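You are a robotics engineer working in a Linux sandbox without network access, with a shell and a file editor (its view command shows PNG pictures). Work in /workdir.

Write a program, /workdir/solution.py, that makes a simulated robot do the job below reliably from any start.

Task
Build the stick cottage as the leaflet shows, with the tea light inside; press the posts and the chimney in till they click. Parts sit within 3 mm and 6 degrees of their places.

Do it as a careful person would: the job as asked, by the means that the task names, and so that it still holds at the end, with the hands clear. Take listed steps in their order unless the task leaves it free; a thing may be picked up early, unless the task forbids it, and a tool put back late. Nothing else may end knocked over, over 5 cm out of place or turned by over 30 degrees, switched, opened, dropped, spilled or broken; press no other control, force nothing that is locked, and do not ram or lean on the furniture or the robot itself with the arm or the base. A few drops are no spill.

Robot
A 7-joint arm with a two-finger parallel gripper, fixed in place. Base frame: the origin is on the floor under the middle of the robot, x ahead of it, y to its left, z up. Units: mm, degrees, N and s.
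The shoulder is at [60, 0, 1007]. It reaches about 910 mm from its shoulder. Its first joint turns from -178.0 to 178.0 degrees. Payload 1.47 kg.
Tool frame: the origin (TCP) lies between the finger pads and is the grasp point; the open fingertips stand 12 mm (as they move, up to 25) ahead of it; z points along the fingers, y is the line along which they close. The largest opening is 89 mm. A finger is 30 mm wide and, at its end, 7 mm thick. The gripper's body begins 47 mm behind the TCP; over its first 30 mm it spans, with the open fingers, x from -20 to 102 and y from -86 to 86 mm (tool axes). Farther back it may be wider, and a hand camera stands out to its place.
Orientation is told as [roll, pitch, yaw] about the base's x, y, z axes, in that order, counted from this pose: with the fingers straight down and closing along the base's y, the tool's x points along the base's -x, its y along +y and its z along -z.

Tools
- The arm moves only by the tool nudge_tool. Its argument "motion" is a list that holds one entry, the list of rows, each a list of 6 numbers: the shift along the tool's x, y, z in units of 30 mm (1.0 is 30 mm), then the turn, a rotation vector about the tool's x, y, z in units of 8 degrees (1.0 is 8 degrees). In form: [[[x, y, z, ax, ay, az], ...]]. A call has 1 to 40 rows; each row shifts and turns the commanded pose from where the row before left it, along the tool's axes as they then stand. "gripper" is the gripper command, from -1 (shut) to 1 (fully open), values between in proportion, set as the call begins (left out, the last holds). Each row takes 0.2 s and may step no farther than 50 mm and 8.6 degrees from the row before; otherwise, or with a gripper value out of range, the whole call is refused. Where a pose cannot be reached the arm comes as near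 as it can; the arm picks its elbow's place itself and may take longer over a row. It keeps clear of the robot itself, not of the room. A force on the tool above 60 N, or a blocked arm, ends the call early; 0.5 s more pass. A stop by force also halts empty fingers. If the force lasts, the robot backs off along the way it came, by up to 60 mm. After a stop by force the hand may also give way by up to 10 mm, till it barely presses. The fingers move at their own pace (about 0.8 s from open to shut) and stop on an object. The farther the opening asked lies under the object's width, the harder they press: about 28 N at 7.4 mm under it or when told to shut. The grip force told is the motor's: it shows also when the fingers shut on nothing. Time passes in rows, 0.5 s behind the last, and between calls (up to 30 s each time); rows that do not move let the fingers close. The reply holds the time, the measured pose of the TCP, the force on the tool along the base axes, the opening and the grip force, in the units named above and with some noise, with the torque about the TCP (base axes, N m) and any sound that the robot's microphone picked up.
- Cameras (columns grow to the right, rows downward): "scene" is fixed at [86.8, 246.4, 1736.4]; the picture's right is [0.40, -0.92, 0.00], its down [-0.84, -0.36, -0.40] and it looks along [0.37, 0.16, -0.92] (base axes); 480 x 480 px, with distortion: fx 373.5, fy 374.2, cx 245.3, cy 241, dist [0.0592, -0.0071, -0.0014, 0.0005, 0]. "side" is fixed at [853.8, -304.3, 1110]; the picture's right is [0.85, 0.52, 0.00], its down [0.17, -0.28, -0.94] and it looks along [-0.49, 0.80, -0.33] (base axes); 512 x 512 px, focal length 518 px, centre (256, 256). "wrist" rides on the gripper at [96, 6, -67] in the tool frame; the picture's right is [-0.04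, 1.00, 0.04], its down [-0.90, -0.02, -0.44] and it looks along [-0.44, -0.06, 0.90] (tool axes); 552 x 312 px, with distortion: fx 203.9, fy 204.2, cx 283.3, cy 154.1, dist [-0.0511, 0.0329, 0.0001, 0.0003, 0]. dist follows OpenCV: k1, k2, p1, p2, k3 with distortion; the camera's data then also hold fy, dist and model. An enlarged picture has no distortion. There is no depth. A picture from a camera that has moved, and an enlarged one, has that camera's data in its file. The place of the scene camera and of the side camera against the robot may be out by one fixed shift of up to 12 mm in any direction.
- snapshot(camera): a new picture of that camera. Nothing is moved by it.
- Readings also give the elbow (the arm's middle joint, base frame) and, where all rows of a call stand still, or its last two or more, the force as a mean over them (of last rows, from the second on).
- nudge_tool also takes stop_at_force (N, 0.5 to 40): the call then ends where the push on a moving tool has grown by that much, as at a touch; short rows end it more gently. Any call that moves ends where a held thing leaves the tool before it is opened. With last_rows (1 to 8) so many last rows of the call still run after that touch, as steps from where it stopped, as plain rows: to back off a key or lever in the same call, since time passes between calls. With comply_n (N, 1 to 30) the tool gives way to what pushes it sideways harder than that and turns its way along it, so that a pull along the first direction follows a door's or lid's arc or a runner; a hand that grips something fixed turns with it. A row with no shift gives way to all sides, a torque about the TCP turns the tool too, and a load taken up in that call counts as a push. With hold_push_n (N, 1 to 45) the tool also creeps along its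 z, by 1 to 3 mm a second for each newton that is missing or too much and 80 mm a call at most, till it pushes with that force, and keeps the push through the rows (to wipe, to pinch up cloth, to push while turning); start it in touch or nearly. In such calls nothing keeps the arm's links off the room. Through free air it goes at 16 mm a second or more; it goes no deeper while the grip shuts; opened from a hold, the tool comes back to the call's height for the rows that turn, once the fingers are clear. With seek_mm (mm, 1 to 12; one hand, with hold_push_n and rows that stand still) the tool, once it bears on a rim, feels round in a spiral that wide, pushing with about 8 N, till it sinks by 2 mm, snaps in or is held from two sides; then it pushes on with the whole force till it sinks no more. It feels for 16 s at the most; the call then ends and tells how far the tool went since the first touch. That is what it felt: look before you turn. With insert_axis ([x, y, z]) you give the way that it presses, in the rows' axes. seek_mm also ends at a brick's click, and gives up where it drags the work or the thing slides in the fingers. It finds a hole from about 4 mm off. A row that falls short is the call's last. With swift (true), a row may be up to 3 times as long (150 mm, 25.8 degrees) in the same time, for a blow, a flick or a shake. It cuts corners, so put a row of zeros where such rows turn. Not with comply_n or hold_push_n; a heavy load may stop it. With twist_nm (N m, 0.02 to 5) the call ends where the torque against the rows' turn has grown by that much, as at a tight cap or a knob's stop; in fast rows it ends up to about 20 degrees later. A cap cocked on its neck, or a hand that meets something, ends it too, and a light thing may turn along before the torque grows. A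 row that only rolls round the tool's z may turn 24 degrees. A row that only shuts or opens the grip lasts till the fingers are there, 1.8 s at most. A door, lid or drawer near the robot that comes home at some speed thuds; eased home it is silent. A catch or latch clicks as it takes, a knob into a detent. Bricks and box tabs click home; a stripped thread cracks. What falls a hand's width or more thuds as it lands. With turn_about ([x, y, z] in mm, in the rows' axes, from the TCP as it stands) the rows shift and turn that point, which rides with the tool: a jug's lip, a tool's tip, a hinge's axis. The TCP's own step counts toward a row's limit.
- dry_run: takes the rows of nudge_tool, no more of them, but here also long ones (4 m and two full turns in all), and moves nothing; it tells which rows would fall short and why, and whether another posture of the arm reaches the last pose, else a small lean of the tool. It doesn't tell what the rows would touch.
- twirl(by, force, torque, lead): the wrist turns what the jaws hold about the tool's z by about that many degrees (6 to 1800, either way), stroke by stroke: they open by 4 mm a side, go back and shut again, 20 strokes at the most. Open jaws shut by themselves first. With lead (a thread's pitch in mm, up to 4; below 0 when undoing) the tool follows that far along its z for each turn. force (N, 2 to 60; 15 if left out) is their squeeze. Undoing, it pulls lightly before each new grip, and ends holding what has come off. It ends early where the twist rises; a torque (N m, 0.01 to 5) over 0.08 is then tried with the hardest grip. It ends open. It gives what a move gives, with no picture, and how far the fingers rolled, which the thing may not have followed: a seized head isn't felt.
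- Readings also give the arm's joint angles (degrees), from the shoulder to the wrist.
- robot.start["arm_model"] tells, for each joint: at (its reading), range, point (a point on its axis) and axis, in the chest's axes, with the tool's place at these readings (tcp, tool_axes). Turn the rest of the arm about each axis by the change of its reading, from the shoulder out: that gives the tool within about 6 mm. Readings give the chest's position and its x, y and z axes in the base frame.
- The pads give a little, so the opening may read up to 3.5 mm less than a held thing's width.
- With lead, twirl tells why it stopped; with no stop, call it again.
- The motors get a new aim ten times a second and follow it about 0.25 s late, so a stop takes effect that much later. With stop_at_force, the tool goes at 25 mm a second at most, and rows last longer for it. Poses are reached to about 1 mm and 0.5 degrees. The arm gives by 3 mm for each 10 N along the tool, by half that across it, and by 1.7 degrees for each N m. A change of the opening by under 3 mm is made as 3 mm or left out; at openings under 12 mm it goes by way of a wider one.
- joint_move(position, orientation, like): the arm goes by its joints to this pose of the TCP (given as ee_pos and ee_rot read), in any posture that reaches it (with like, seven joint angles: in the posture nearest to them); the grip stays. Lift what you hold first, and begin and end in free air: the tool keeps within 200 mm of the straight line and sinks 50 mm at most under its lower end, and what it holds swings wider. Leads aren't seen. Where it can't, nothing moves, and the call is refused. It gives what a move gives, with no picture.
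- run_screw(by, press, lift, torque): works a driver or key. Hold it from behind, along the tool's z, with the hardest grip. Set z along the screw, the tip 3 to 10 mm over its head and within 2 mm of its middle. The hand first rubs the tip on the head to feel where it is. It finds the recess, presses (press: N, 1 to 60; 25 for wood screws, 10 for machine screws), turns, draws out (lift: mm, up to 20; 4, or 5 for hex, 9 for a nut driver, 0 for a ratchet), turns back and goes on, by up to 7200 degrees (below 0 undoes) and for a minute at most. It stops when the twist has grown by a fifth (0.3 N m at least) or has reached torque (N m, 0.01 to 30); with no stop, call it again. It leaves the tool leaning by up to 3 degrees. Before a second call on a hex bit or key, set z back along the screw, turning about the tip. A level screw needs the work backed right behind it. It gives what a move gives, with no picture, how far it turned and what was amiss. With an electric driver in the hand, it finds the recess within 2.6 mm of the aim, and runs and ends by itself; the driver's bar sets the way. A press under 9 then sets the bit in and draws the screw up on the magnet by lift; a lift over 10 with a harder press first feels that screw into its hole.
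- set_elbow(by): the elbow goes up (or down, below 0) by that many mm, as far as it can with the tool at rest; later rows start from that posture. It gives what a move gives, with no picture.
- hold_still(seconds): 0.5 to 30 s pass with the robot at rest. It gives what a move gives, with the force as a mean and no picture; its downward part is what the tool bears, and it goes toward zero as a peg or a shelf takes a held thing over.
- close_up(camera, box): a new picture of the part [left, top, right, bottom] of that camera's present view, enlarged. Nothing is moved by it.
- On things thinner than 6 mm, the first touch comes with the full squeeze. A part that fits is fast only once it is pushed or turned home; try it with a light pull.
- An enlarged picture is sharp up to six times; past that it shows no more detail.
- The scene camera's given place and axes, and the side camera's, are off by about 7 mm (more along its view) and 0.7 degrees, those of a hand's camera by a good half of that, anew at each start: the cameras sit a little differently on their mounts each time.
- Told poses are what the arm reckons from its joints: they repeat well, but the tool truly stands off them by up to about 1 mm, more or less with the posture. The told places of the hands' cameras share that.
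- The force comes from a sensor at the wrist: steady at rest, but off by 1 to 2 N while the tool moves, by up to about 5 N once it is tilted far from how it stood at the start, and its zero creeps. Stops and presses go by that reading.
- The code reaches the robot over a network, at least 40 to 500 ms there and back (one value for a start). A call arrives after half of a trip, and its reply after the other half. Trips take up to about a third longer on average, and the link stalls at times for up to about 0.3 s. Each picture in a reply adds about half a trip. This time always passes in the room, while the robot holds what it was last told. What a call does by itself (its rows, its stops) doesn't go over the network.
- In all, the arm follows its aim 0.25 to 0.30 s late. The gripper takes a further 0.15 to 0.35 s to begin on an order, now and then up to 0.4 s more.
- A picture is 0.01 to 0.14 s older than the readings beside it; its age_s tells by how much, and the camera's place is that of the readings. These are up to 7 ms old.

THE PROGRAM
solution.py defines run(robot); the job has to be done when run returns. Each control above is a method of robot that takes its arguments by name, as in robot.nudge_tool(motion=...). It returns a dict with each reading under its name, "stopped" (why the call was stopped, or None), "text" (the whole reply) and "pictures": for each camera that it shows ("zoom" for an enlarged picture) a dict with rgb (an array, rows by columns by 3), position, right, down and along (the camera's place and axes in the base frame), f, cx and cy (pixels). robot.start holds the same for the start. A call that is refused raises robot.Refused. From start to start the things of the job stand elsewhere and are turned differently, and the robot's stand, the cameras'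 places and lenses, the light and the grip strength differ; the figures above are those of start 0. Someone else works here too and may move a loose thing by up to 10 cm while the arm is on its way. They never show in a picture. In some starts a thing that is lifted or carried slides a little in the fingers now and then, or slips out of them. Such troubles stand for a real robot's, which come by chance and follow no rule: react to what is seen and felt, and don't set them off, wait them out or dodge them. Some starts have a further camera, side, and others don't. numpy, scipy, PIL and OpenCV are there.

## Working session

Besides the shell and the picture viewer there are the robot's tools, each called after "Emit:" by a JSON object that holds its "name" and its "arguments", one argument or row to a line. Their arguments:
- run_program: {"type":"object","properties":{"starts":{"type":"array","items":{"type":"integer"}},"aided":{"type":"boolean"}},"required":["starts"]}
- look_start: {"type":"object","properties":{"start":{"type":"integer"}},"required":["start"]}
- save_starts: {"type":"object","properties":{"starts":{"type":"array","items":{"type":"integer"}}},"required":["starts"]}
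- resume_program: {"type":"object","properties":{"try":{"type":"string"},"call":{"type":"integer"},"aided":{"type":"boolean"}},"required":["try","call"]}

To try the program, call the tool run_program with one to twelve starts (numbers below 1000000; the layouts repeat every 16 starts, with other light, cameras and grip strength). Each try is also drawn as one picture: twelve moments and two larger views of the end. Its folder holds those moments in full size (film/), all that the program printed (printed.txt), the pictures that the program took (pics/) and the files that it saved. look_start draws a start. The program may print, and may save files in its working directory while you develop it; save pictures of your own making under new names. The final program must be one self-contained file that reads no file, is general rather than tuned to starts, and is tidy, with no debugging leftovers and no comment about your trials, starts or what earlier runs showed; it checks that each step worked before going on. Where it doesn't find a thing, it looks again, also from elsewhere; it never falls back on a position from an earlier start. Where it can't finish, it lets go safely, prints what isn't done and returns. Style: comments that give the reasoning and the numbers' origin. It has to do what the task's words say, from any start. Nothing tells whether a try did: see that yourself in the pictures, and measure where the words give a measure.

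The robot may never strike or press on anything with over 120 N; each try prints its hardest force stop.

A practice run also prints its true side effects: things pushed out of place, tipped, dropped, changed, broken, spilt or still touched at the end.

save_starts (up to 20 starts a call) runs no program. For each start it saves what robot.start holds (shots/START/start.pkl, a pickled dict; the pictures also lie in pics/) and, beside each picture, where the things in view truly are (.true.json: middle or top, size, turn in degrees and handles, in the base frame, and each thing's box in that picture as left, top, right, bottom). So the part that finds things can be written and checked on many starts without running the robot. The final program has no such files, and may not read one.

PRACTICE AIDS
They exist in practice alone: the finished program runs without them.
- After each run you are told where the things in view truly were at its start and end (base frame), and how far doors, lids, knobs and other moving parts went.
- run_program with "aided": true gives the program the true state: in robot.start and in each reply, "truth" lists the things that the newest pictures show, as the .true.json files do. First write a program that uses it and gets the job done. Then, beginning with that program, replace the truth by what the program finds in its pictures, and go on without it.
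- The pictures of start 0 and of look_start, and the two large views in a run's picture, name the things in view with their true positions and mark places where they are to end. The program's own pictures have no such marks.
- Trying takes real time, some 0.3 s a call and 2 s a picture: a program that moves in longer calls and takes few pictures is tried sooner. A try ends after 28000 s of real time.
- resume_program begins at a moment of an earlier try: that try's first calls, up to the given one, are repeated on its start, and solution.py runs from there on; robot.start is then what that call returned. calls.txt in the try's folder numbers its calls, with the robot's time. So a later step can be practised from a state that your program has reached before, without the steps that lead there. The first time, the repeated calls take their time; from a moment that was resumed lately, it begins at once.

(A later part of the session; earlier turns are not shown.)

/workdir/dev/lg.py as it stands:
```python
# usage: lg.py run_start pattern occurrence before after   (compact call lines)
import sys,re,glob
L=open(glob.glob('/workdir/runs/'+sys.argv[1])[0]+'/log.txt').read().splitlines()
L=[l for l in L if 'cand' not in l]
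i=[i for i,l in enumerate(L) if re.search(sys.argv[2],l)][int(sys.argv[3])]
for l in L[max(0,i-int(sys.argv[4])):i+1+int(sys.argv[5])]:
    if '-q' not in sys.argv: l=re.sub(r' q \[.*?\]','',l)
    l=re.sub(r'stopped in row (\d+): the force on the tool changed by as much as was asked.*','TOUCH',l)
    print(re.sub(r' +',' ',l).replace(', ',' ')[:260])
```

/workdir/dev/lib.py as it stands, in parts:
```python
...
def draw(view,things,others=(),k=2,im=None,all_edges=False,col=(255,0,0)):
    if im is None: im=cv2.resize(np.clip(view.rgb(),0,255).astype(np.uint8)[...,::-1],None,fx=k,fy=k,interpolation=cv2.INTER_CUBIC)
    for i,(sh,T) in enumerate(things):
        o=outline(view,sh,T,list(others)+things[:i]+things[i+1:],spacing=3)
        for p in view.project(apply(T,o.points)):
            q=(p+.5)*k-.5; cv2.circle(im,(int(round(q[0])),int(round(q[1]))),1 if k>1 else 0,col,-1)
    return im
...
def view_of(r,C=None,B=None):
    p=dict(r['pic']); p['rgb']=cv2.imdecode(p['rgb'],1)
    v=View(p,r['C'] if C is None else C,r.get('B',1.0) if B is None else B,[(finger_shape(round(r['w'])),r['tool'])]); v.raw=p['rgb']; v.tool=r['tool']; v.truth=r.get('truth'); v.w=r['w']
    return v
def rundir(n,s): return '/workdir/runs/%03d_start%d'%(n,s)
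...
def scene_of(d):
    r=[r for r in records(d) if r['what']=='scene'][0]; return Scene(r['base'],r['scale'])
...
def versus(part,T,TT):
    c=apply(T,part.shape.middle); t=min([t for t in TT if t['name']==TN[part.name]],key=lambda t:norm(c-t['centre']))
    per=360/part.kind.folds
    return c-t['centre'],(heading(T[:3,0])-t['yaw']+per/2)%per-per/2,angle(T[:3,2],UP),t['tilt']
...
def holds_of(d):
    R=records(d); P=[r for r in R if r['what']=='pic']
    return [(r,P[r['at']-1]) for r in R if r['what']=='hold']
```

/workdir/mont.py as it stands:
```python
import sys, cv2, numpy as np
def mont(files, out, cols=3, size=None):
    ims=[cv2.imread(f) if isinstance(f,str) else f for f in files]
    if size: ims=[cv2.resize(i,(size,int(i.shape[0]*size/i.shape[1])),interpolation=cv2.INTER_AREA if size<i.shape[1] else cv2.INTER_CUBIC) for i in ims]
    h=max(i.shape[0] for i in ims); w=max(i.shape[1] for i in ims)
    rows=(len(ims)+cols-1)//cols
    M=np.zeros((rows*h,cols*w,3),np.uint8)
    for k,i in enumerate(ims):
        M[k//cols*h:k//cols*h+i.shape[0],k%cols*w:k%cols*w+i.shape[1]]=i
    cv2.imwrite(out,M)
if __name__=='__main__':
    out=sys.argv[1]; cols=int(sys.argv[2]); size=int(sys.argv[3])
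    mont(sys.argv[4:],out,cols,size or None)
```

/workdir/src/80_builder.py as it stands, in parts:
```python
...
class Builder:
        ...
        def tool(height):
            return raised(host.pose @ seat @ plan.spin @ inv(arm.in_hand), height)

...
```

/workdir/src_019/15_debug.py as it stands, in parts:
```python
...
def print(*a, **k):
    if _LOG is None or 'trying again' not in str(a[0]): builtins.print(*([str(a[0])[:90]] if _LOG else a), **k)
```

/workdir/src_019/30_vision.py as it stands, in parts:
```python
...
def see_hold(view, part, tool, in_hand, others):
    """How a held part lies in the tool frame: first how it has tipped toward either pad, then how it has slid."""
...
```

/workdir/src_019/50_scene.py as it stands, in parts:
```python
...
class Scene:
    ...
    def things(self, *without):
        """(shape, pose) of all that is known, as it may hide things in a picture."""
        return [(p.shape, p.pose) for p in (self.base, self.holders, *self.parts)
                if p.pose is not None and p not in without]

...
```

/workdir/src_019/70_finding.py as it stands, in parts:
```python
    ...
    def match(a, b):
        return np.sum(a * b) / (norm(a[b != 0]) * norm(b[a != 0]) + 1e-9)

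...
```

Emit:
{"name": "run_program", "arguments": {
  "starts": [304,305,306,307,308,309,310,311,312,313,314,315],
  "aided": true
}}

```text
start 304: the program ran to its end; ended at 939 s after 648 calls; force stops 0; side effects: none; picture: runs/020_start304/film.png
truly, at the start (base frame, mm): plain wall panel middle [320.0, 676.0, 776.0], turned -37.0 degrees; window panel middle [196.0, 775.0, 776.0], turned 169.0 degrees; window panel middle [257.0, 593.0, 776.0], turned -37.0 degrees; door panel middle [140.0, 664.0, 776.0], turned -88.0 degrees; battery tea light middle [205.0, 425.0, 752.0], turned -59.0 degrees; stick roof middle [586.0, 391.0, 772.0], turned 56.0 degrees; picket fence middle [631.0, 197.0, 760.0], turned 143.0 degrees; picket fence middle [695.0, 296.0, 760.0], turned 137.0 degrees; grooved post middle [220.0, 482.0, 790.0], turned -129.0 degrees; grooved post middle [174.0, 518.0, 790.0], turned 143.0 degrees; grooved post middle [152.0, 546.0, 788.0], turned 151.0 degrees; grooved post middle [56.0, 605.0, 788.0], turned 143.0 degrees; chimney middle [660.0, 132.0, 746.0], turned -151.0 degrees
truly, at the end (base frame, mm): plain wall panel middle [471.0, 558.0, 791.0], turned -37.0 degrees; window panel middle [391.0, 547.0, 791.0], turned -128.0 degrees; window panel middle [481.0, 479.0, 791.0], turned -127.0 degrees; door panel middle [401.0, 468.0, 791.0], turned -38.0 degrees; battery tea light middle [436.0, 514.0, 764.0], turned -170.0 degrees; stick roof middle [435.0, 513.0, 867.0], turned 143.0 degrees; picket fence middle [327.0, 453.0, 764.0], turned 143.0 degrees; picket fence middle [406.0, 392.0, 764.0], turned -37.0 degrees; grooved post middle [425.0, 593.0, 793.0], turned -127.0 degrees; grooved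 post middle [516.0, 524.0, 793.0], turned 142.0 degrees; grooved post middle [356.0, 503.0, 793.0], turned 142.0 degrees; grooved post middle [446.0, 433.0, 793.0], turned 142.0 degrees; chimney middle [435.0, 513.0, 909.0], turned -148.0 degrees; cottage kit board middle [408.0, 477.0, 743.0], turned -38.0 degrees; garden baseboard middle [419.0, 492.0, 746.0], turned -38.0 degrees
The cottage is built.

start 305: the program ran to its end; ended at 729 s after 472 calls; force stops 0; side effects: none; picture: runs/020_start305/film.png
truly, at the start (base frame, mm): plain wall panel middle [380.0, 551.0, 778.0], turned -47.0 degrees; window panel middle [283.0, 655.0, 778.0], turned -47.0 degrees; window panel middle [304.0, 480.0, 778.0], turned -47.0 degrees; door panel middle [212.0, 558.0, 778.0], turned 24.0 degrees; battery tea light middle [328.0, 262.0, 758.0], turned 105.0 degrees; stick roof middle [724.0, 199.0, 774.0], turned -141.0 degrees; picket fence middle [609.0, 52.0, 762.0], turned 121.0 degrees; picket fence middle [661.0, 71.0, 762.0], turned 131.0 degrees; grooved post middle [250.0, 377.0, 791.0], turned -47.0 degrees; grooved post middle [210.0, 420.0, 791.0], turned 131.0 degrees; grooved post middle [170.0, 463.0, 791.0], turned 38.0 degrees; grooved post middle [129.0, 506.0, 791.0], turned -47.0 degrees; chimney middle [577.0, -3.0, 748.0], turned -44.0 degrees; garden baseboard middle [447.0, 354.0, 748.0], turned -47.0 degrees; cottage kit board middle [433.0, 341.0, 745.0], turned -47.0 degrees
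truly, at the end (base frame, mm): plain wall panel middle [509.0, 411.0, 793.0], turned -47.0 degrees; window panel middle [428.0, 415.0, 793.0], turned -137.0 degrees; window panel middle [506.0, 331.0, 793.0], turned -137.0 degrees; door panel middle [425.0, 334.0, 793.0], turned -47.0 degrees; battery tea light middle [467.0, 373.0, 766.0], turned 96.0 degrees; stick roof middle [467.0, 371.0, 869.0], turned -47.0 degrees; picket fence middle [349.0, 332.0, 766.0], turned 133.0 degrees; picket fence middle [417.0, 260.0, 766.0], turned 133.0 degrees; grooved post middle [470.0, 453.0, 794.0], turned -46.0 degrees; grooved post middle [547.0, 370.0, 794.0], turned 132.0 degrees; grooved post middle [386.0, 376.0, 794.0], turned 43.0 degrees; grooved post middle [464.0, 292.0, 794.0], turned -47.0 degrees; chimney middle [467.0, 371.0, 910.0], turned -159.0 degrees; cottage kit board middle [433.0, 341.0, 745.0], turned -47.0 degrees; garden baseboard middle [447.0, 355.0, 748.0], turned -47.0 degrees
The cottage is built.

start 306: the program ran to its end; ended at 683 s after 491 calls; force stops 0; side effects: none; picture: runs/020_start306/film.png
truly, at the start (base frame, mm): plain wall panel middle [170.0, 608.0, 780.0], turned -36.0 degrees; window panel middle [56.0, 692.0, 780.0], turned -36.0 degrees; window panel middle [109.0, 525.0, 780.0], turned -36.0 degrees; door panel middle [-5.0, 608.0, 780.0], turned -36.0 degrees; battery tea light middle [313.0, 158.0, 752.0], turned -173.0 degrees; stick roof middle [600.0, 316.0, 776.0], turned 169.0 degrees; picket fence middle [480.0, 122.0, 765.0], turned 131.0 degrees; picket fence middle [535.0, 191.0, 765.0], turned 160.0 degrees; grooved post middle [75.0, 415.0, 794.0], turned -36.0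 degrees; grooved post middle [7.0, 455.0, 792.0], turned 140.0 degrees; grooved post middle [-19.0, 484.0, 794.0], turned 144.0 degrees; grooved post middle [-67.0, 518.0, 794.0], turned -36.0 degrees; chimney middle [410.0, 97.0, 750.0], turned -107.0 degrees
truly, at the end (base frame, mm): plain wall panel middle [322.0, 495.0, 795.0], turned -37.0 degrees; window panel middle [243.0, 483.0, 795.0], turned -126.0 degrees; window panel middle [334.0, 416.0, 795.0], turned -127.0 degrees; door panel middle [254.0, 405.0, 795.0], turned -36.0 degrees; battery tea light middle [288.0, 449.0, 769.0], turned -156.0 degrees; stick roof middle [289.0, 451.0, 871.0], turned 144.0 degrees; picket fence middle [181.0, 387.0, 769.0], turned -36.0 degrees; picket fence middle [260.0, 329.0, 769.0], turned -37.0 degrees; grooved post middle [276.0, 529.0, 797.0], turned -36.0 degrees; grooved post middle [367.0, 462.0, 797.0], turned 143.0 degrees; grooved post middle [209.0, 438.0, 797.0], turned 144.0 degrees; grooved post middle [300.0, 371.0, 797.0], turned -36.0 degrees; chimney middle [289.0, 451.0, 912.0], turned 172.0 degrees; cottage kit board middle [261.0, 413.0, 748.0], turned -36.0 degrees; garden baseboard middle [272.0, 429.0, 750.0], turned -36.0 degrees
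The cottage is built.

start 307: the program ran to its end; ended at 664 s after 492 calls; force stops 0; side effects: none; picture: runs/020_start307/film.png
truly, at the start (base frame, mm): plain wall panel middle [677.0, 13.0, 772.0], turned -103.0 degrees; window panel middle [708.0, 153.0, 772.0], turned -103.0 degrees; window panel middle [575.0, 36.0, 772.0], turned -103.0 degrees; door panel middle [590.0, 184.0, 772.0], turned 69.0 degrees; battery tea light middle [335.0, -408.0, 752.0], turned 8.0 degrees; stick roof middle [591.0, -469.0, 768.0], turned -98.0 degrees; picket fence middle [386.0, -477.0, 757.0], turned 80.0 degrees; picket fence middle [453.0, -486.0, 757.0], turned 76.0 degrees; grooved post middle [458.0, 0.0, 784.0], turned 62.0 degrees; grooved post middle [473.0, 81.0, 786.0], turned -103.0 degrees; grooved post middle [486.0, 139.0, 786.0], turned -103.0 degrees; grooved post middle [499.0, 196.0, 786.0], turned -12.0 degrees; chimney middle [331.0, -486.0, 742.0], turned 179.0 degrees; cottage kit board middle [533.0, -149.0, 740.0], turned -103.0 degrees; garden baseboard middle [551.0, -154.0, 742.0], turned -103.0 degrees
truly, at the end (base frame, mm): plain wall panel middle [634.0, -172.0, 787.0], turned -103.0 degrees; window panel middle [591.0, -104.0, 787.0], turned 167.0 degrees; window panel middle [565.0, -216.0, 787.0], turned 167.0 degrees; door panel middle [522.0, -148.0, 787.0], turned 77.0 degrees; battery tea light middle [577.0, -161.0, 760.0], turned 14.0 degrees; stick roof middle [579.0, -160.0, 864.0], turned -103.0 degrees; picket fence middle [477.0, -86.0, 760.0], turned 78.0 degrees; picket fence middle [455.0, -184.0, 760.0], turned -103.0 degrees; grooved post middle [646.0, -117.0, 789.0],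 turned 77.0 degrees; grooved post middle [621.0, -228.0, 789.0], turned -103.0 degrees; grooved post middle [535.0, -92.0, 789.0], turned -103.0 degrees; grooved post middle [509.0, -203.0, 789.0], turned -13.0 degrees; chimney middle [579.0, -160.0, 905.0], turned -111.0 degrees; cottage kit board middle [533.0, -150.0, 740.0], turned -103.0 degrees; garden baseboard middle [552.0, -154.0, 742.0], turned -103.0 degrees
The cottage is built.

start 308: the program ran to its end; ended at 687 s after 501 calls; force stops 0; side effects: none; picture: runs/020_start308/film.png
truly, at the start (base frame, mm): plain wall panel middle [344.0, 689.0, 769.0], turned -40.0 degrees; window panel middle [236.0, 780.0, 769.0], turned -40.0 degrees; window panel middle [278.0, 610.0, 769.0], turned -40.0 degrees; door panel middle [191.0, 683.0, 769.0], turned 58.0 degrees; battery tea light middle [514.0, 335.0, 750.0], turned -27.0 degrees; stick roof middle [607.0, 396.0, 765.0], turned -131.0 degrees; picket fence middle [631.0, 205.0, 754.0], turned 140.0 degrees; picket fence middle [690.0, 297.0, 754.0], turned 143.0 degrees; grooved post middle [238.0, 503.0, 783.0], turned -40.0 degrees; grooved post middle [193.0, 540.0, 783.0], turned 141.0 degrees; grooved post middle [122.0, 579.0, 781.0], turned 132.0 degrees; grooved post middle [104.0, 615.0, 783.0], turned -40.0 degrees; chimney middle [687.0, 192.0, 740.0], turned -101.0 degrees; garden baseboard middle [434.0, 504.0, 740.0], turned -40.0 degrees; cottage kit board middle [422.0, 490.0, 737.0], turned -40.0 degrees; leaflet middle [552.0, 766.0, 859.0], turned -37.0 degrees
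truly, at the end (base frame, mm): plain wall panel middle [487.0, 567.0, 784.0], turned -40.0 degrees; window panel middle [408.0, 559.0, 784.0], turned -130.0 degrees; window panel middle [495.0, 488.0, 784.0], turned -130.0 degrees; door panel middle [415.0, 481.0, 784.0], turned -40.0 degrees; battery tea light middle [451.0, 523.0, 758.0], turned 14.0 degrees; stick roof middle [451.0, 525.0, 860.0], turned -40.0 degrees; picket fence middle [417.0, 406.0, 758.0], turned 141.0 degrees; picket fence middle [341.0, 469.0, 758.0], turned 141.0 degrees; grooved post middle [443.0, 603.0, 786.0], turned -40.0 degrees; grooved post middle [530.0, 532.0, 786.0], turned 141.0 degrees; grooved post middle [372.0, 517.0, 786.0], turned 141.0 degrees; grooved post middle [458.0, 445.0, 786.0], turned -40.0 degrees; chimney middle [451.0, 525.0, 901.0], turned -32.0 degrees; cottage kit board middle [422.0, 490.0, 737.0], turned -40.0 degrees; garden baseboard middle [434.0, 504.0, 740.0], turned -40.0 degrees
The cottage is built.

start 309: the program ran to its end; ended at 703 s after 477 calls; force stops 0; side effects: none; picture: runs/020_start309/film.png
truly, at the start (base frame, mm): plain wall panel middle [537.0, 536.0, 773.0], turned -57.0 degrees; window panel middle [459.0, 657.0, 773.0], turned -57.0 degrees; window panel middle [448.0, 478.0, 773.0], turned -57.0 degrees; door panel middle [370.0, 600.0, 773.0], turned -57.0 degrees; battery tea light middle [586.0, 159.0, 753.0], turned 66.0 degrees; stick roof middle [704.0, 158.0, 769.0], turned -179.0 degrees; picket fence middle [672.0, -7.0, 758.0], turned 123.0 degrees; picket fence middle [764.0, 35.0, 758.0], turned 124.0 degrees; grooved post middle [376.0, 386.0, 787.0], turned -57.0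 degrees; grooved post middle [344.0, 436.0, 787.0], turned 123.0 degrees; grooved post middle [311.0, 486.0, 787.0], turned -57.0 degrees; grooved post middle [267.0, 514.0, 785.0], turned 113.0 degrees; chimney middle [864.0, -38.0, 735.0], turned 123.0 degrees; cottage kit board middle [553.0, 316.0, 740.0], turned -57.0 degrees; garden baseboard middle [569.0, 327.0, 743.0], turned -57.0 degrees
truly, at the end (base frame, mm): plain wall panel middle [641.0, 373.0, 788.0], turned -57.0 degrees; window panel middle [561.0, 391.0, 788.0], turned -147.0 degrees; window panel middle [623.0, 293.0, 788.0], turned -147.0 degrees; door panel middle [543.0, 310.0, 788.0], turned -57.0 degrees; battery tea light middle [592.0, 343.0, 761.0], turned 63.0 degrees; stick roof middle [592.0, 341.0, 866.0], turned 123.0 degrees; picket fence middle [467.0, 322.0, 761.0], turned 123.0 degrees; picket fence middle [522.0, 237.0, 761.0], turned -57.0 degrees; grooved post middle [609.0, 422.0, 790.0], turned -57.0 degrees; grooved post middle [672.0, 325.0, 790.0], turned 122.0 degrees; grooved post middle [512.0, 359.0, 790.0], turned -58.0 degrees; grooved post middle [575.0, 262.0, 790.0], turned 32.0 degrees; chimney middle [592.0, 341.0, 908.0], turned -126.0 degrees; cottage kit board middle [553.0, 316.0, 740.0], turned -57.0 degrees; garden baseboard middle [569.0, 327.0, 743.0], turned -57.0 degrees
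The cottage is built.

start 310: the program ran to its end; ended at 846 s after 640 calls; force stops 0; side effects: none; picture: runs/020_start310/film.png
truly, at the start (base frame, mm): plain wall panel middle [345.0, 664.0, 767.0], turned -40.0 degrees; window panel middle [236.0, 756.0, 767.0], turned -40.0 degrees; window panel middle [277.0, 584.0, 767.0], turned -40.0 degrees; door panel middle [168.0, 676.0, 767.0], turned -40.0 degrees; battery tea light middle [528.0, 150.0, 743.0], turned -121.0 degrees; stick roof middle [623.0, 349.0, 763.0], turned 64.0 degrees; picket fence middle [607.0, 171.0, 752.0], turned 147.0 degrees; picket fence middle [694.0, 242.0, 752.0], turned 140.0 degrees; grooved post middle [213.0, 457.0, 779.0], turned 123.0 degrees; grooved post middle [190.0, 514.0, 781.0], turned -40.0 degrees; grooved post middle [138.0, 531.0, 779.0], turned 147.0 degrees; grooved post middle [109.0, 570.0, 779.0], turned 144.0 degrees; chimney middle [706.0, 159.0, 737.0], turned 60.0 degrees; cottage kit board middle [423.0, 460.0, 735.0], turned -40.0 degrees; garden baseboard middle [435.0, 474.0, 737.0], turned -40.0 degrees
truly, at the end (base frame, mm): plain wall panel middle [489.0, 539.0, 782.0], turned -40.0 degrees; window panel middle [408.0, 532.0, 782.0], turned -130.0 degrees; window panel middle [496.0, 458.0, 782.0], turned -130.0 degrees; door panel middle [415.0, 451.0, 782.0], turned -40.0 degrees; battery tea light middle [452.0, 496.0, 756.0], turned 1.0 degrees; stick roof middle [452.0, 494.0, 859.0], turned 140.0 degrees; picket fence middle [341.0, 439.0, 755.0], turned 141.0 degrees; picket fence middle [416.0, 376.0, 755.0], turned -41.0 degrees; grooved post middle [445.0, 576.0, 784.0], turned 50.0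 degrees; grooved post middle [533.0, 502.0, 784.0], turned -40.0 degrees; grooved post middle [371.0, 488.0, 784.0], turned 140.0 degrees; grooved post middle [459.0, 414.0, 784.0], turned 140.0 degrees; chimney middle [452.0, 494.0, 901.0], turned -66.0 degrees; cottage kit board middle [423.0, 460.0, 735.0], turned -40.0 degrees; garden baseboard middle [435.0, 474.0, 737.0], turned -40.0 degrees
The cottage is built.

start 311: the program ran to its end; ended at 1169 s after 686 calls; force stops 0; side effects: none; picture: runs/020_start311/film.png
truly, at the start (base frame, mm): plain wall panel middle [465.0, 421.0, 779.0], turned -53.0 degrees; window panel middle [379.0, 537.0, 779.0], turned -53.0 degrees; window panel middle [380.0, 358.0, 779.0], turned -53.0 degrees; door panel middle [290.0, 463.0, 779.0], turned 170.0 degrees; battery tea light middle [367.0, 101.0, 755.0], turned 40.0 degrees; stick roof middle [657.0, 75.0, 775.0], turned 18.0 degrees; picket fence middle [619.0, -125.0, 764.0], turned 124.0 degrees; picket fence middle [696.0, -76.0, 764.0], turned 130.0 degrees; grooved post middle [315.0, 261.0, 793.0], turned 127.0 degrees; grooved post middle [289.0, 289.0, 791.0], turned 131.0 degrees; grooved post middle [244.0, 357.0, 793.0], turned -53.0 degrees; grooved post middle [183.0, 411.0, 791.0], turned 145.0 degrees; chimney middle [401.0, 33.0, 741.0], turned -148.0 degrees; garden baseboard middle [511.0, 216.0, 749.0], turned -53.0 degrees; cottage kit board middle [495.0, 204.0, 746.0], turned -53.0 degrees
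truly, at the end (base frame, mm): plain wall panel middle [579.0, 266.0, 794.0], turned -54.0 degrees; window panel middle [499.0, 279.0, 794.0], turned -144.0 degrees; window panel middle [567.0, 186.0, 794.0], turned -144.0 degrees; door panel middle [486.0, 198.0, 794.0], turned 127.0 degrees; battery tea light middle [531.0, 232.0, 767.0], turned 101.0 degrees; stick roof middle [533.0, 232.0, 871.0], turned 126.0 degrees; picket fence middle [411.0, 204.0, 767.0], turned 126.0 degrees; picket fence middle [470.0, 124.0, 767.0], turned -54.0 degrees; grooved post middle [545.0, 313.0, 796.0], turned 126.0 degrees; grooved post middle [613.0, 220.0, 796.0], turned 126.0 degrees; grooved post middle [452.0, 245.0, 796.0], turned -53.0 degrees; grooved post middle [520.0, 152.0, 796.0], turned 36.0 degrees; chimney middle [533.0, 232.0, 913.0], turned -155.0 degrees; cottage kit board middle [495.0, 205.0, 746.0], turned -53.0 degrees; garden baseboard middle [511.0, 216.0, 749.0], turned -54.0 degrees
The cottage is built.

start 312: the program ran to its end; ended at 1094 s after 650 calls; force stops 0; side effects: none; picture: runs/020_start312/film.png
truly, at the start (base frame, mm): plain wall panel middle [433.0, 545.0, 781.0], turned -55.0 degrees; window panel middle [352.0, 661.0, 781.0], turned -55.0 degrees; window panel middle [348.0, 485.0, 781.0], turned -55.0 degrees; door panel middle [247.0, 584.0, 781.0], turned -11.0 degrees; battery tea light middle [615.0, -55.0, 761.0], turned -34.0 degrees; stick roof middle [618.0, 184.0, 778.0], turned -48.0 degrees; picket fence middle [586.0, -3.0, 766.0], turned 125.0 degrees; picket fence middle [655.0, 36.0, 766.0], turned 119.0 degrees; grooved post middle [281.0, 391.0, 795.0], turned -55.0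 degrees; grooved post middle [247.0, 439.0, 795.0], turned -55.0 degrees; grooved post middle [213.0, 487.0, 795.0], turned 125.0 degrees; grooved post middle [180.0, 535.0, 795.0], turned 125.0 degrees; chimney middle [678.0, 98.0, 752.0], turned -140.0 degrees; cottage kit board middle [457.0, 330.0, 749.0], turned -55.0 degrees; garden baseboard middle [472.0, 340.0, 751.0], turned -55.0 degrees
truly, at the end (base frame, mm): plain wall panel middle [540.0, 389.0, 796.0], turned -55.0 degrees; window panel middle [462.0, 402.0, 796.0], turned -145.0 degrees; window panel middle [527.0, 309.0, 796.0], turned -145.0 degrees; door panel middle [447.0, 323.0, 796.0], turned -55.0 degrees; battery tea light middle [494.0, 357.0, 770.0], turned 46.0 degrees; stick roof middle [495.0, 356.0, 872.0], turned -55.0 degrees; picket fence middle [373.0, 331.0, 770.0], turned 125.0 degrees; picket fence middle [430.0, 250.0, 770.0], turned 125.0 degrees; grooved post middle [508.0, 435.0, 798.0], turned -144.0 degrees; grooved post middle [573.0, 342.0, 798.0], turned -55.0 degrees; grooved post middle [415.0, 370.0, 798.0], turned 125.0 degrees; grooved post middle [480.0, 277.0, 798.0], turned 125.0 degrees; chimney middle [495.0, 356.0, 914.0], turned -46.0 degrees; cottage kit board middle [457.0, 330.0, 749.0], turned -55.0 degrees; garden baseboard middle [472.0, 341.0, 751.0], turned -55.0 degrees
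The cottage is built.

start 313: the program ran to its end; ended at 930 s after 722 calls; force stops 0; side effects: none; picture: runs/020_start313/film.png
truly, at the start (base frame, mm): plain wall panel middle [404.0, 646.0, 770.0], turned -46.0 degrees; window panel middle [307.0, 748.0, 770.0], turned -46.0 degrees; window panel middle [330.0, 575.0, 770.0], turned -46.0 degrees; door panel middle [218.0, 680.0, 770.0], turned -117.0 degrees; battery tea light middle [561.0, 119.0, 750.0], turned -50.0 degrees; stick roof middle [619.0, 282.0, 766.0], turned 70.0 degrees; picket fence middle [640.0, 109.0, 755.0], turned 137.0 degrees; picket fence middle [702.0, 198.0, 755.0], turned 134.0 degrees; grooved post middle [252.0, 478.0, 782.0], turned 118.0 degrees; grooved post middle [266.0, 508.0, 782.0], turned 33.0 degrees; grooved post middle [169.0, 565.0, 782.0], turned 143.0 degrees; grooved post middle [157.0, 600.0, 784.0], turned 134.0 degrees; chimney middle [324.0, 344.0, 735.0], turned -148.0 degrees; garden baseboard middle [473.0, 452.0, 741.0], turned -46.0 degrees; cottage kit board middle [459.0, 439.0, 738.0], turned -46.0 degrees
truly, at the end (base frame, mm): plain wall panel middle [533.0, 509.0, 785.0], turned -46.0 degrees; window panel middle [454.0, 512.0, 785.0], turned -137.0 degrees; window panel middle [532.0, 430.0, 785.0], turned -136.0 degrees; door panel middle [451.0, 432.0, 785.0], turned 133.0 degrees; battery tea light middle [492.0, 471.0, 759.0], turned -3.0 degrees; stick roof middle [493.0, 471.0, 860.0], turned 133.0 degrees; picket fence middle [445.0, 357.0, 759.0], turned 134.0 degrees; picket fence middle [377.0, 429.0, 759.0], turned 134.0 degrees; grooved post middle [572.0, 468.0, 787.0], turned 43.0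 degrees; grooved post middle [494.0, 550.0, 787.0], turned -46.0 degrees; grooved post middle [413.0, 472.0, 787.0], turned 134.0 degrees; grooved post middle [490.0, 391.0, 787.0], turned 43.0 degrees; chimney middle [493.0, 471.0, 901.0], turned 142.0 degrees; cottage kit board middle [459.0, 439.0, 738.0], turned -46.0 degrees; garden baseboard middle [473.0, 452.0, 741.0], turned -46.0 degrees
The cottage is built.

start 314: the simulator could not run this start; take another

start 315: the program ran to its end; ended at 805 s after 473 calls; force stops 0; side effects: none; picture: runs/020_start315/film.png
truly, at the start (base frame, mm): plain wall panel middle [439.0, 629.0, 776.0], turned -48.0 degrees; window panel middle [344.0, 734.0, 776.0], turned -48.0 degrees; window panel middle [362.0, 559.0, 776.0], turned -48.0 degrees; door panel middle [280.0, 657.0, 776.0], turned -24.0 degrees; battery tea light middle [453.0, 211.0, 753.0], turned 159.0 degrees; stick roof middle [685.0, 301.0, 773.0], turned 115.0 degrees; picket fence middle [657.0, 129.0, 761.0], turned 149.0 degrees; picket fence middle [739.0, 170.0, 761.0], turned 133.0 degrees; grooved post middle [306.0, 459.0, 790.0], turned -48.0 degrees; grooved post middle [267.0, 502.0, 790.0], turned -48.0 degrees; grooved post middle [228.0, 546.0, 790.0], turned -48.0 degrees; grooved post middle [189.0, 589.0, 790.0], turned -48.0 degrees; chimney middle [536.0, 183.0, 747.0], turned 31.0 degrees; cottage kit board middle [488.0, 419.0, 744.0], turned -48.0 degrees; garden baseboard middle [502.0, 431.0, 747.0], turned -48.0 degrees
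truly, at the end (base frame, mm): plain wall panel middle [564.0, 487.0, 792.0], turned -48.0 degrees; window panel middle [484.0, 491.0, 792.0], turned -138.0 degrees; window panel middle [560.0, 407.0, 792.0], turned -138.0 degrees; door panel middle [480.0, 411.0, 792.0], turned -48.0 degrees; battery tea light middle [522.0, 449.0, 765.0], turned -111.0 degrees; stick roof middle [521.0, 448.0, 867.0], turned 132.0 degrees; picket fence middle [405.0, 409.0, 765.0], turned 132.0 degrees; picket fence middle [471.0, 337.0, 765.0], turned -48.0 degrees; grooved post middle [526.0, 529.0, 793.0], turned -48.0 degrees; grooved post middle [601.0, 445.0, 793.0], turned -48.0 degrees; grooved post middle [442.0, 453.0, 793.0], turned -48.0 degrees; grooved post middle [518.0, 369.0, 793.0], turned -48.0 degrees; chimney middle [521.0, 448.0, 908.0], turned 123.0 degrees; cottage kit board middle [488.0, 419.0, 744.0], turned -48.0 degrees; garden baseboard middle [502.0, 431.0, 747.0], turned -48.0 degrees
The cottage is built.
```

```bash
cd /workdir && export OMP_NUM_THREADS=1 OPENBLAS_NUM_THREADS=1 && cp -r src src_020 && python3 dev/sm.py 20; for d in runs/020_*; do [ -f $d/log.txt ] && awk '/^inspect/{n=$2; f=1; next} f&&/shown/{if($2<0.6)printf "%s:%s ",n,$2; next} {f=0}' $d/log.txt; done; echo
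```

```text
304(L0) t938 snaps 5 BUILT creep 0.6 n13 worst 1.7 light tilt 0| post@160:SLIP; s0.87; post@198:SLID; plai@311:SLID; wind@362:SLID; roof@410:SLIP; s0.78; fenc@517:the arm fell short of its aim; fenc@520:the arm fell short of its aim; fenc@531:the fence isn't where it was; s0.71; fenc:detour
305(L1) t726 snaps 5 BUILT creep 1.1 n13 worst 2.3 imney tilt 0| fenc@428:rim
306(L2) t682 snaps 5 BUILT creep 0.4 n13 worst 1.7 panel tilt 0| chim:detour
307(L3) t662 snaps 5 BUILT creep 0.2 n13 worst 1.5 light tilt 0| chim:detour
308(L4) t685 snaps 5 BUILT creep 0.4 n13 worst 1.6 light tilt 0| post@168:SLID; plai@275:SLID; chim:detour; fenc@483:rim
309(L5) t701 snaps 5 BUILT creep 0.4 n13 worst 1.5 light tilt 0| door@345:SLID; fenc@425:rim; fenc@436:rim; fenc@437:SLID
310(L6) t844 snaps 5 BUILT creep 0.5 n13 worst 2.1 light tilt 0| post@136:SLIP; s0.81; tea @297:SLID; chim:detour; chim@477:SLID; fenc@527:SLIP; s0.65; fenc:detour; fenc:detour; fenc@615:SLID
311(L7) t1166 snaps 5 BUILT creep 0.7 n13 worst 1.8 light tilt 0| post@223:SLIP; s0.86; plai@327:rim; wind@343:SLID; roof@414:SLIP; s0.78; fenc@525:rim; fenc@536:rim; fenc@549:rim; fenc@560:rim; fenc@571:rim; fenc@582:rim; fenc@592:rim; fenc@603:rim; fenc@604:the fence doesn't go in
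312(L8) t1092 snaps 5 BUILT creep 0.4 n13 worst 1.6 imney tilt 0| post@137:SLIP; s0.90; post:detour; post@241:SLID; wind@375:SLID; door@426:SLIP; s0.83; door:detour; chim:detour; chim@544:SLID; fenc@604:rim
313(L9) t928 snaps 5 BUILT creep 0.8 n13 worst 1.4 panel tilt 0| post@212:SLIP; s0.82; post@263:rim; post@272:rim; post@283:rim; post@294:rim; post@305:rim; post@316:rim; post@327:rim; post@338:rim; post@339:the post doesn't go in; post@347:the post isn't where it was; s0.85; post:detour; tea @445:SLID; fenc@612:SLIP; s0.72; fenc@659:rim; fenc@702:rim
315(L11) t802 snaps 5 BUILT creep 0.3 n13 worst 1.1 imney tilt 0| 
```

```bash
cd /workdir && python3 dev/lg.py 020_start304 "MISHAP the arm fell short" 0 14 24 -q | grep -v "shown\|pic\|evid"; echo; python3 dev/lg.py 020_start311 "STEP fence" 0 0 66 | grep -v "shown\|pic\|evid"
```

```text
 .509 t727/974 [617.2 206.8 783.5] [0.2 -29.9 -37.6] F [ 0.4 -0.9 -1.7] w 22.00 q [48 35 -24 110 -30 27 -87] 
confirm [-0.22 0.08 -0.08 -0.09 0.12 -0.01] 0.81
 .511 t729/979 [617.1 206.9 783.6] [-0.1 -30.4 -37.4] F [ 0.8 -1.2 -1.6] w 4.00 q [49 35 -25 110 -30 28 -86] 
 .512 t732/983 [616.9 206.8 813.8] [-0.1 -30.4 -37.5] F [ 0.6 -1.2 -0.6] w 1.90 q [49 31 -24 110 -30 31 -88] 
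 .513 t733/986 [616.9 206.7 813.8] [-0.1 -30.4 -37.5] F [ 0.5 -1.1 0. ] w 1.90 q [49 31 -24 110 -30 31 -88] {'out of reach approached as far as the arm can': 'row 1'}
 .515 t737/992 [312.1 462.6 822.2] [-0.1 -29.3 -37.4] F [ 1.1 -1.2 -2. ] w 1.60 q [81 28 -10 105 -26 59 -55] 
hold [ 1. 0. 0. 0.37 -0. -0.75]
 .517 t739/997 [315.6 467.4 819.1] [1.9 -30.0 -39.0] F [ 2.7 0.7 15.5] w 1.90 q [81 29 -11 104 -27 58 -52] 
MISHAP the arm fell short of its aim
 .518 t740/1001 [315.5 467.3 819.1] [1.9 -30.0 -39.0] F [ 2.7 0.7 15.7] w 1.90 q [81 29 -11 104 -27 58 -52] 
 .520 t748/1014 [642.3 180.6 814.0] [1.8 -29.9 141.0] F [1.2 0.1 3.2] w 1.60 q [23 61 -30 53 43 96 34] 
MISHAP the arm fell short of its aim
 .521 t750/1018 [642.2 180.5 814.0] [1.8 -29.9 141.0] F [ 1. -0. 3.1] w 1.60 q [23 61 -30 53 43 96 34] 
 .522 t751/1021 [642.1 180.4 814.0] [1.7 -29.9 141.0] F [1. 0.2 2.9] w 1.60 q [22 60 -28 54 42 95 34] {'out of reach approached as far as the arm can': 'row 1'}
 .524 t753/1025 [643.1 188.1 822.4] [1.0 -29.7 141.4] F [ 0.8 0.1 -0.8] w 1.60 q [23 60 -28 53 42 95 35] 
 .525 t755/1028 [644.8 189.1 814.0] [0.5 -29.8 141.8] F [-1.6 1.3 7.7] w 1.60 q [22 61 -27 53 42 95 35] 
 .526 t756/1032 [644.4 188.6 813.7] [0.2 -29.8 142.1] F [-2.3 1.7 14.9] w 1.60 q [22 60 -27 53 42 94 34] 
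 .527 t758/1035 [645.1 188.9 813.8] [0.6 -29.8 141.9] F [-4.1 2.6 22.3] w 1.60 q [22 61 -27 52 42 95 35] 
 .528 t759/1038 [645.1 188.8 813.9] [0.5 -29.8 142.0] F [0.8 0.5 0. ] w 1.60 q [22 61 -27 53 42 95 35] TOUCH
 .529 t761/1044 [645.2 188.8 813.0] [0.5 -29.9 141.9] F [ 0.8 0.4 -0.1] w 12.10 q [22 61 -27 53 42 95 35] 
 .531 t763/1048 [645.7 188.9 868.5] [0.5 -29.9 141.9] F [ 0.7 0.3 -0.4] w 12.10 q [20 58 -26 48 41 100 38] 
confirm [-0.31 -0.63 -1.81 0.94 -0.15 0.08] 0.21
MISHAP the fence isn't where it was
 .533 t766/1050 [645.7 189.2 922.7] [0.5 -29.9 142.0] F [ 1. 0.4 -0.5] w 12.10 q [17 58 -25 38 40 108 42] 
 .534 t767/1051 [645.8 189.4 923.7] [0.5 -29.9 142.0] F [ 1. 0.5 -0.9] w 12.10 q [13 57 -12 39 30 106 45] {'out of reach approached as far as the arm can': 'row 1'}
 .536 t768/1052 [645.4 189.6 936.8] [0.0 -29.7 142.2] F [ 1.2 0.3 -1.1] w 12.10 q [13 56 -12 38 31 107 46] 
 .537 t771/1054 [681.2 153.0 938.7] [-0.1 -7.1 133.8] F [ 1.2 -0.4 -1.5] w 88.70 q [22 41 -17 63 17 81 50] 

STEP fence
PLAN fence True 33.69 slant 30.09 30.00 askew 0.00 short 0 w 3.84
 .505 t862/1086 [544.5 214.5 990.4] [-1.0 -30.4 127.3] F [ 0.3 0.2 -0.5] w 28.10 {'out of reach approached as far as the arm can': 'row 1'}
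 .507 t868/1089 [609.0 -107.6 841.8] [1.1 30.1 124.6] F [-0.1 0.1 -0.4] w 22.00 
confirm [ 0.81 0.17 0.03 0.37 -0.48 0.1 ] 0.90
 .509 t870/1091 [608.1 -108.1 826.5] [1.1 30.1 124.5] F [-0.1 0.2 -0.1] w 22.00 
 .510 t873/1093 [608.0 -108.6 787.6] [0.8 30.0 124.7] F [0. 0.5 0. ] w 22.00 
confirm [ 0.33 0.24 0.01 0.42 -0.6 -0.01] 0.87
 .512 t876/1097 [608.0 -108.6 787.7] [0.7 30.0 124.7] F [ 0. 0.4 -0.1] w 4.10 
 .513 t878/1100 [607.8 -108.6 817.6] [0.7 30.0 124.7] F [ 0. 0.4 -0.5] w 4.10 
 .514 t880/1102 [607.8 -108.5 817.6] [0.7 30.0 124.7] F [ 0.2 0.2 -0.1] w 4.10 {'out of reach approached as far as the arm can': 'row 1'}
 .516 t884/1108 [398.5 218.8 824.8] [-0.3 29.9 126.3] F [ 0.1 0.2 -0.5] w 4.10 
hold [-0.5 0.29 -0.5 0.29 0. 0.29]
 .518 t887/1112 [398.7 219.5 809.8] [0.4 30.0 127.4] F [ 0. 0.1 -0.4] w 4.10 
host [ 0.58 -0.01 0. 0. 0. 0.04] 0.85
 .520 t889/1115 [399.9 218.8 805.7] [0.4 30.0 126.9] F [ 0.2 0.2 -0.4] w 4.10 
 .521 t891/1119 [399.8 219.1 796.2] [0.4 30.0 126.9] F [ 0.2 0.3 -0.6] w 4.10 TOUCH
 .522 t893/1122 [399.7 219.6 795.7] [0.4 30.3 126.9] F [-0.9 -0.3 3.5] w 4.10 
 .523 t894/1126 [399.6 220.2 794.8] [0.6 29.9 127.0] F [-0.5 0.2 4.6] w 4.10 
 .524 t896/1130 [399.6 220.2 794.8] [0.5 29.8 126.9] F [-0.6 -0.2 7.5] w 4.10 
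 .525 t897/1134 [399.6 220.2 794.9] [0.7 29.6 127.0] F [0.1 0.3 0.4] w 4.10 
lowered [-0.34 1.18 3.91]
 .526 t900/1139 [399.0 221.0 824.5] [0.9 29.9 127.1] F [ 0.3 0.1 -0.1] w 4.10 
hold [-0. 0.54 -0. -0.03 0. 0.14]
 .528 t902/1143 [399.2 218.6 811.0] [0.1 29.7 127.2] F [ 0.3 0.2 -0.3] w 4.10 
host [-0.4 0.18 0.01 0. 0. 0.01] 0.84
 .530 t904/1147 [398.8 220.2 805.0] [0.0 30.0 126.8] F [ 0.1 0.2 -0.4] w 4.10 
 .531 t906/1150 [398.7 220.2 806.2] [0.0 30.0 126.8] F [ 0.2 0.4 -0.3] w 4.10 
 .532 t908/1154 [399.1 219.2 805.0] [0.0 30.0 126.8] F [ 0. 0.5 -0.2] w 4.10 
 .533 t910/1158 [399.0 219.3 794.9] [0.0 30.0 127.3] F [-0.1 0.5 0.7] w 4.10 TOUCH
 .534 t911/1162 [399.3 219.6 794.9] [0.0 30.0 127.2] F [-0.6 -0.8 5.7] w 4.10 
 .535 t913/1166 [399.3 219.7 794.9] [-0.1 30.0 127.1] F [ 0.2 -1.4 8.2] w 4.10 
 .536 t914/1169 [399.2 219.8 794.9] [0.0 30.0 127.2] F [-0.1 0.4 0.1] w 4.10 
lowered [0.6 0.05 3.85]
 .537 t917/1174 [398.9 219.9 824.7] [0.2 30.4 126.9] F [ 0.3 0.4 -0.2] w 4.10 
hold [ 0.5 0.36 -0.5 -0.46 -0. 0.04]
 .539 t919/1177 [399.1 219.6 809.7] [-0.3 29.7 127.2] F [ 0.1 0.3 -0.2] w 4.10 
host [ 0.09 -0. -0. 0. -0. -0.01] 0.84
 .541 t921/1182 [396.6 221.0 806.0] [-0.8 30.0 126.4] F [-0.2 -0.5 2.9] w 4.10 
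 .542 t923/1186 [398.2 220.8 804.0] [-0.3 30.1 127.1] F [ 1.2 -1.3 2.2] w 4.10 
 .543 t924/1190 [396.6 221.2 804.6] [-0.3 30.3 126.5] F [ 2. -1.5 1.1] w 4.10 
 .544 t927/1196 [397.4 220.3 797.6] [-0.5 29.8 126.8] F [ 0.4 -0.3 -0.5] w 4.10 TOUCH
 .545 t928/1200 [397.0 220.4 796.2] [-0.6 30.0 126.7] F [ 1.9 -1.6 0.7] w 4.10 
 .546 t930/1204 [397.4 220.5 794.6] [-0.4 29.6 126.8] F [ 2.2 -1.8 1.2] w 4.10 
 .547 t931/1207 [397.4 220.6 794.6] [-0.4 29.8 126.6] F [ 1.7 -2.8 6.2] w 4.10 
 .548 t933/1211 [397.5 220.8 794.6] [-0.5 30.0 126.9] F [ 1.3 -3.6 8.9] w 4.10 
 .549 t934/1215 [397.4 220.9 795.1] [-0.3 30.0 127.1] F [ 1. -1.9 -1.2] w 4.10 
lowered [-0.85 1.23 4.73]
 .550 t936/1219 [396.6 221.6 824.5] [-0.5 29.8 127.1] F [0.2 0.4 0.1] w 4.10 
```

```bash
cd /workdir && export OMP_NUM_THREADS=1 OPENBLAS_NUM_THREADS=1 && cat > dev/hv.py <<'E'
# hv.py run:start:call ... : hold pictures just after that call, with the model drawn, and the truth
import sys,re; sys.path.insert(0,'/workdir/dev')
from lib import *
IM=[]
for a in sys.argv[1:]:
    n,s,c=map(int,a.split(':')); d=rundir(n,s); sc=scene_of(d); on=False
    for l in open(d+'/log.txt'):
        m=re.match(r' +\.(\d+) ',l)
        if m and int(m.group(1))>=c: on=True
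        m=re.match(r' +pic (\d+)',l)
        if m and on: k=int(m.group(1)); break
    r,p=[(r,p) for r,p in holds_of(d) if p['n']>=k][0]
    for q,T in zip(sc.parts,r['poses']): q.pose=T
    part=sc.parts[r['index']]; v=view_of(p); H=see_hold(v,part,v.tool,r['H'],sc.things(part))
    e,y,tl,tt=versus(part,v.tool@H,v.truth); e0=versus(part,v.tool@r['H'],v.truth)[0]
    print(a,'pic',p['n'],'w',v.w,'true slide (tool)',-e0@v.tool[:3,:3],'err (tool)',e@v.tool[:3,:3],'err z %.1f yaw %.1f tilt %.1f/%d'%(e[2],y,tl,tt))
    IM.append(draw(v,[(part.shape,v.tool@H)],k=1))
mont(IM,'/workdir/v/show.png',2)
E
python3 dev/hv.py 20:304:515 20:311:516 20:313:255 20:313:290 20:305:418 20:309:415; python3 dev/lg.py 020_start313 "^ +.263 " 0 30 2 | grep -v "shown\|pic\|evid"; grep -E "^lowered" runs/020_start313/log.txt | sed -n 4,12p
```

```text
20:304:515 pic 169 w 1.6 true slide (tool) [11.37 -0.32 17.26] err (tool) [-10.86   0.61 -16.76] err z 19.9 yaw 2.0 tilt 1.0/2
20:311:516 pic 169 w 4.1 true slide (tool) [-2.47  0.26  2.99] err (tool) [ 1.97  0.17 -3.49] err z 4.0 yaw 0.3 tilt 0.7/3
20:313:255 pic 101 w 14.7 true slide (tool) [ 4.52 -0.48  3.3 ] err (tool) [-4.52  0.35 -3.3 ] err z -0.9 yaw 0.0 tilt 0.2/9
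20:313:290 pic 107 w 14.7 true slide (tool) [ 4.39 -0.88  3.36] err (tool) [-4.39  0.77 -3.36] err z -0.7 yaw 0.2 tilt 0.2/8
20:305:418 pic 129 w 4.0 true slide (tool) [-0.05  0.56 -0.49] err (tool) [-0.95 -0.21  0.99] err z -0.4 yaw -0.2 tilt 0.3/1
20:309:415 pic 129 w 4.0 true slide (tool) [-1.8  -0.36  3.72] err (tool) [ 2.3   0.51 -3.22] err z 3.9 yaw -0.2 tilt 0.4/4
searched post 0.82 [192.81 563.44 752.68]
PLAN post True 35.97 slant 44.96 45.00 askew 0.00 short 0 w 15.02
 .244 t295/456 [217.4 537.9 826.9] [-0.1 -44.8 133.2] F [-0.4 -0.1 -0.1] w 32.80 
confirm [ 0.19 -0.4 0.12 0.06 0.04 0.11] 0.71
 .246 t296/457 [218.0 538.0 812.2] [0.0 -45.3 133.7] F [-0.3 0.1 -0.1] w 32.80 
 .247 t299/459 [218.2 536.4 771.9] [0.0 -45.2 133.6] F [-0.5 0.1 -0.2] w 32.30 
confirm [ 0.01 0.01 0.12 0.12 0.01 -0.04] 0.76
 .249 t301/463 [217.7 536.9 771.8] [0.0 -44.9 133.6] F [-0.5 0.1 -0.2] w 15.20 
 .250 t303/466 [218.2 536.4 801.6] [0.0 -44.9 133.6] F [-0.6 -0.1 -0.9] w 15.20 
 .252 t310/476 [503.0 376.5 855.7] [-0.1 45.0 -46.7] F [-0.5 -0.2 -0.3] w 14.70 
hold [-0. -0.02 -0. -0.15 0. -0.14]
 .254 t312/479 [503.3 377.4 841.1] [-0.1 45.0 -46.8] F [-0.6 0. -0.2] w 14.70 
host [ 0.1 -0.04 -0. 0. 0. -0.11] 0.93
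 .256 t314/481 [502.7 376.5 837.1] [-0.1 45.0 -46.8] F [-0.3 0.1 -0.3] w 14.70 
 .257 t315/482 [503.1 377.7 836.8] [-0.8 45.0 -46.8] F [-0.4 0. -0.3] w 14.70 
 .258 t316/484 [503.0 377.6 836.9] [0.0 44.6 -46.7] F [-0.4 0. -0.4] w 14.70 
 .259 t318/486 [502.8 376.5 832.7] [-0.1 45.1 -46.8] F [-0.9 0. 0.3] w 14.70 TOUCH
 .260 t319/488 [503.1 376.5 832.6] [-0.2 45.2 -46.8] F [-1.4 -0.9 3.5] w 14.70 
 .261 t320/490 [503.3 376.5 832.6] [-0.3 45.3 -46.8] F [-2.2 -1.4 5.2] w 14.70 
 .262 t321/493 [502.9 376.1 832.5] [0.1 45.3 -46.9] F [-1.7 -0.9 7.8] w 14.70 
 .263 t322/495 [502.9 376.1 832.6] [-0.2 45.2 -47.2] F [-0.4 -0.2 0.7] w 14.70 
lowered [-0.34 -0.63 9.28]
 .264 t324/497 [503.3 377.2 855.7] [-0.1 45.1 -47.1] F [-0.3 0.1 -0.5] w 14.70 
lowered [-0.34 -0.63  9.28]
lowered [-0.36 -0.    9.44]
lowered [ 1.19 -1.88  9.36]
lowered [-2.    1.07  9.36]
lowered [1.07 0.94 9.5 ]
lowered [-1.45 -0.9   9.6 ]
lowered [ 2.6  -2.22  9.48]
lowered [-2.13  3.19  9.51]
lowered [0.51 0.15 0.2 ]
```

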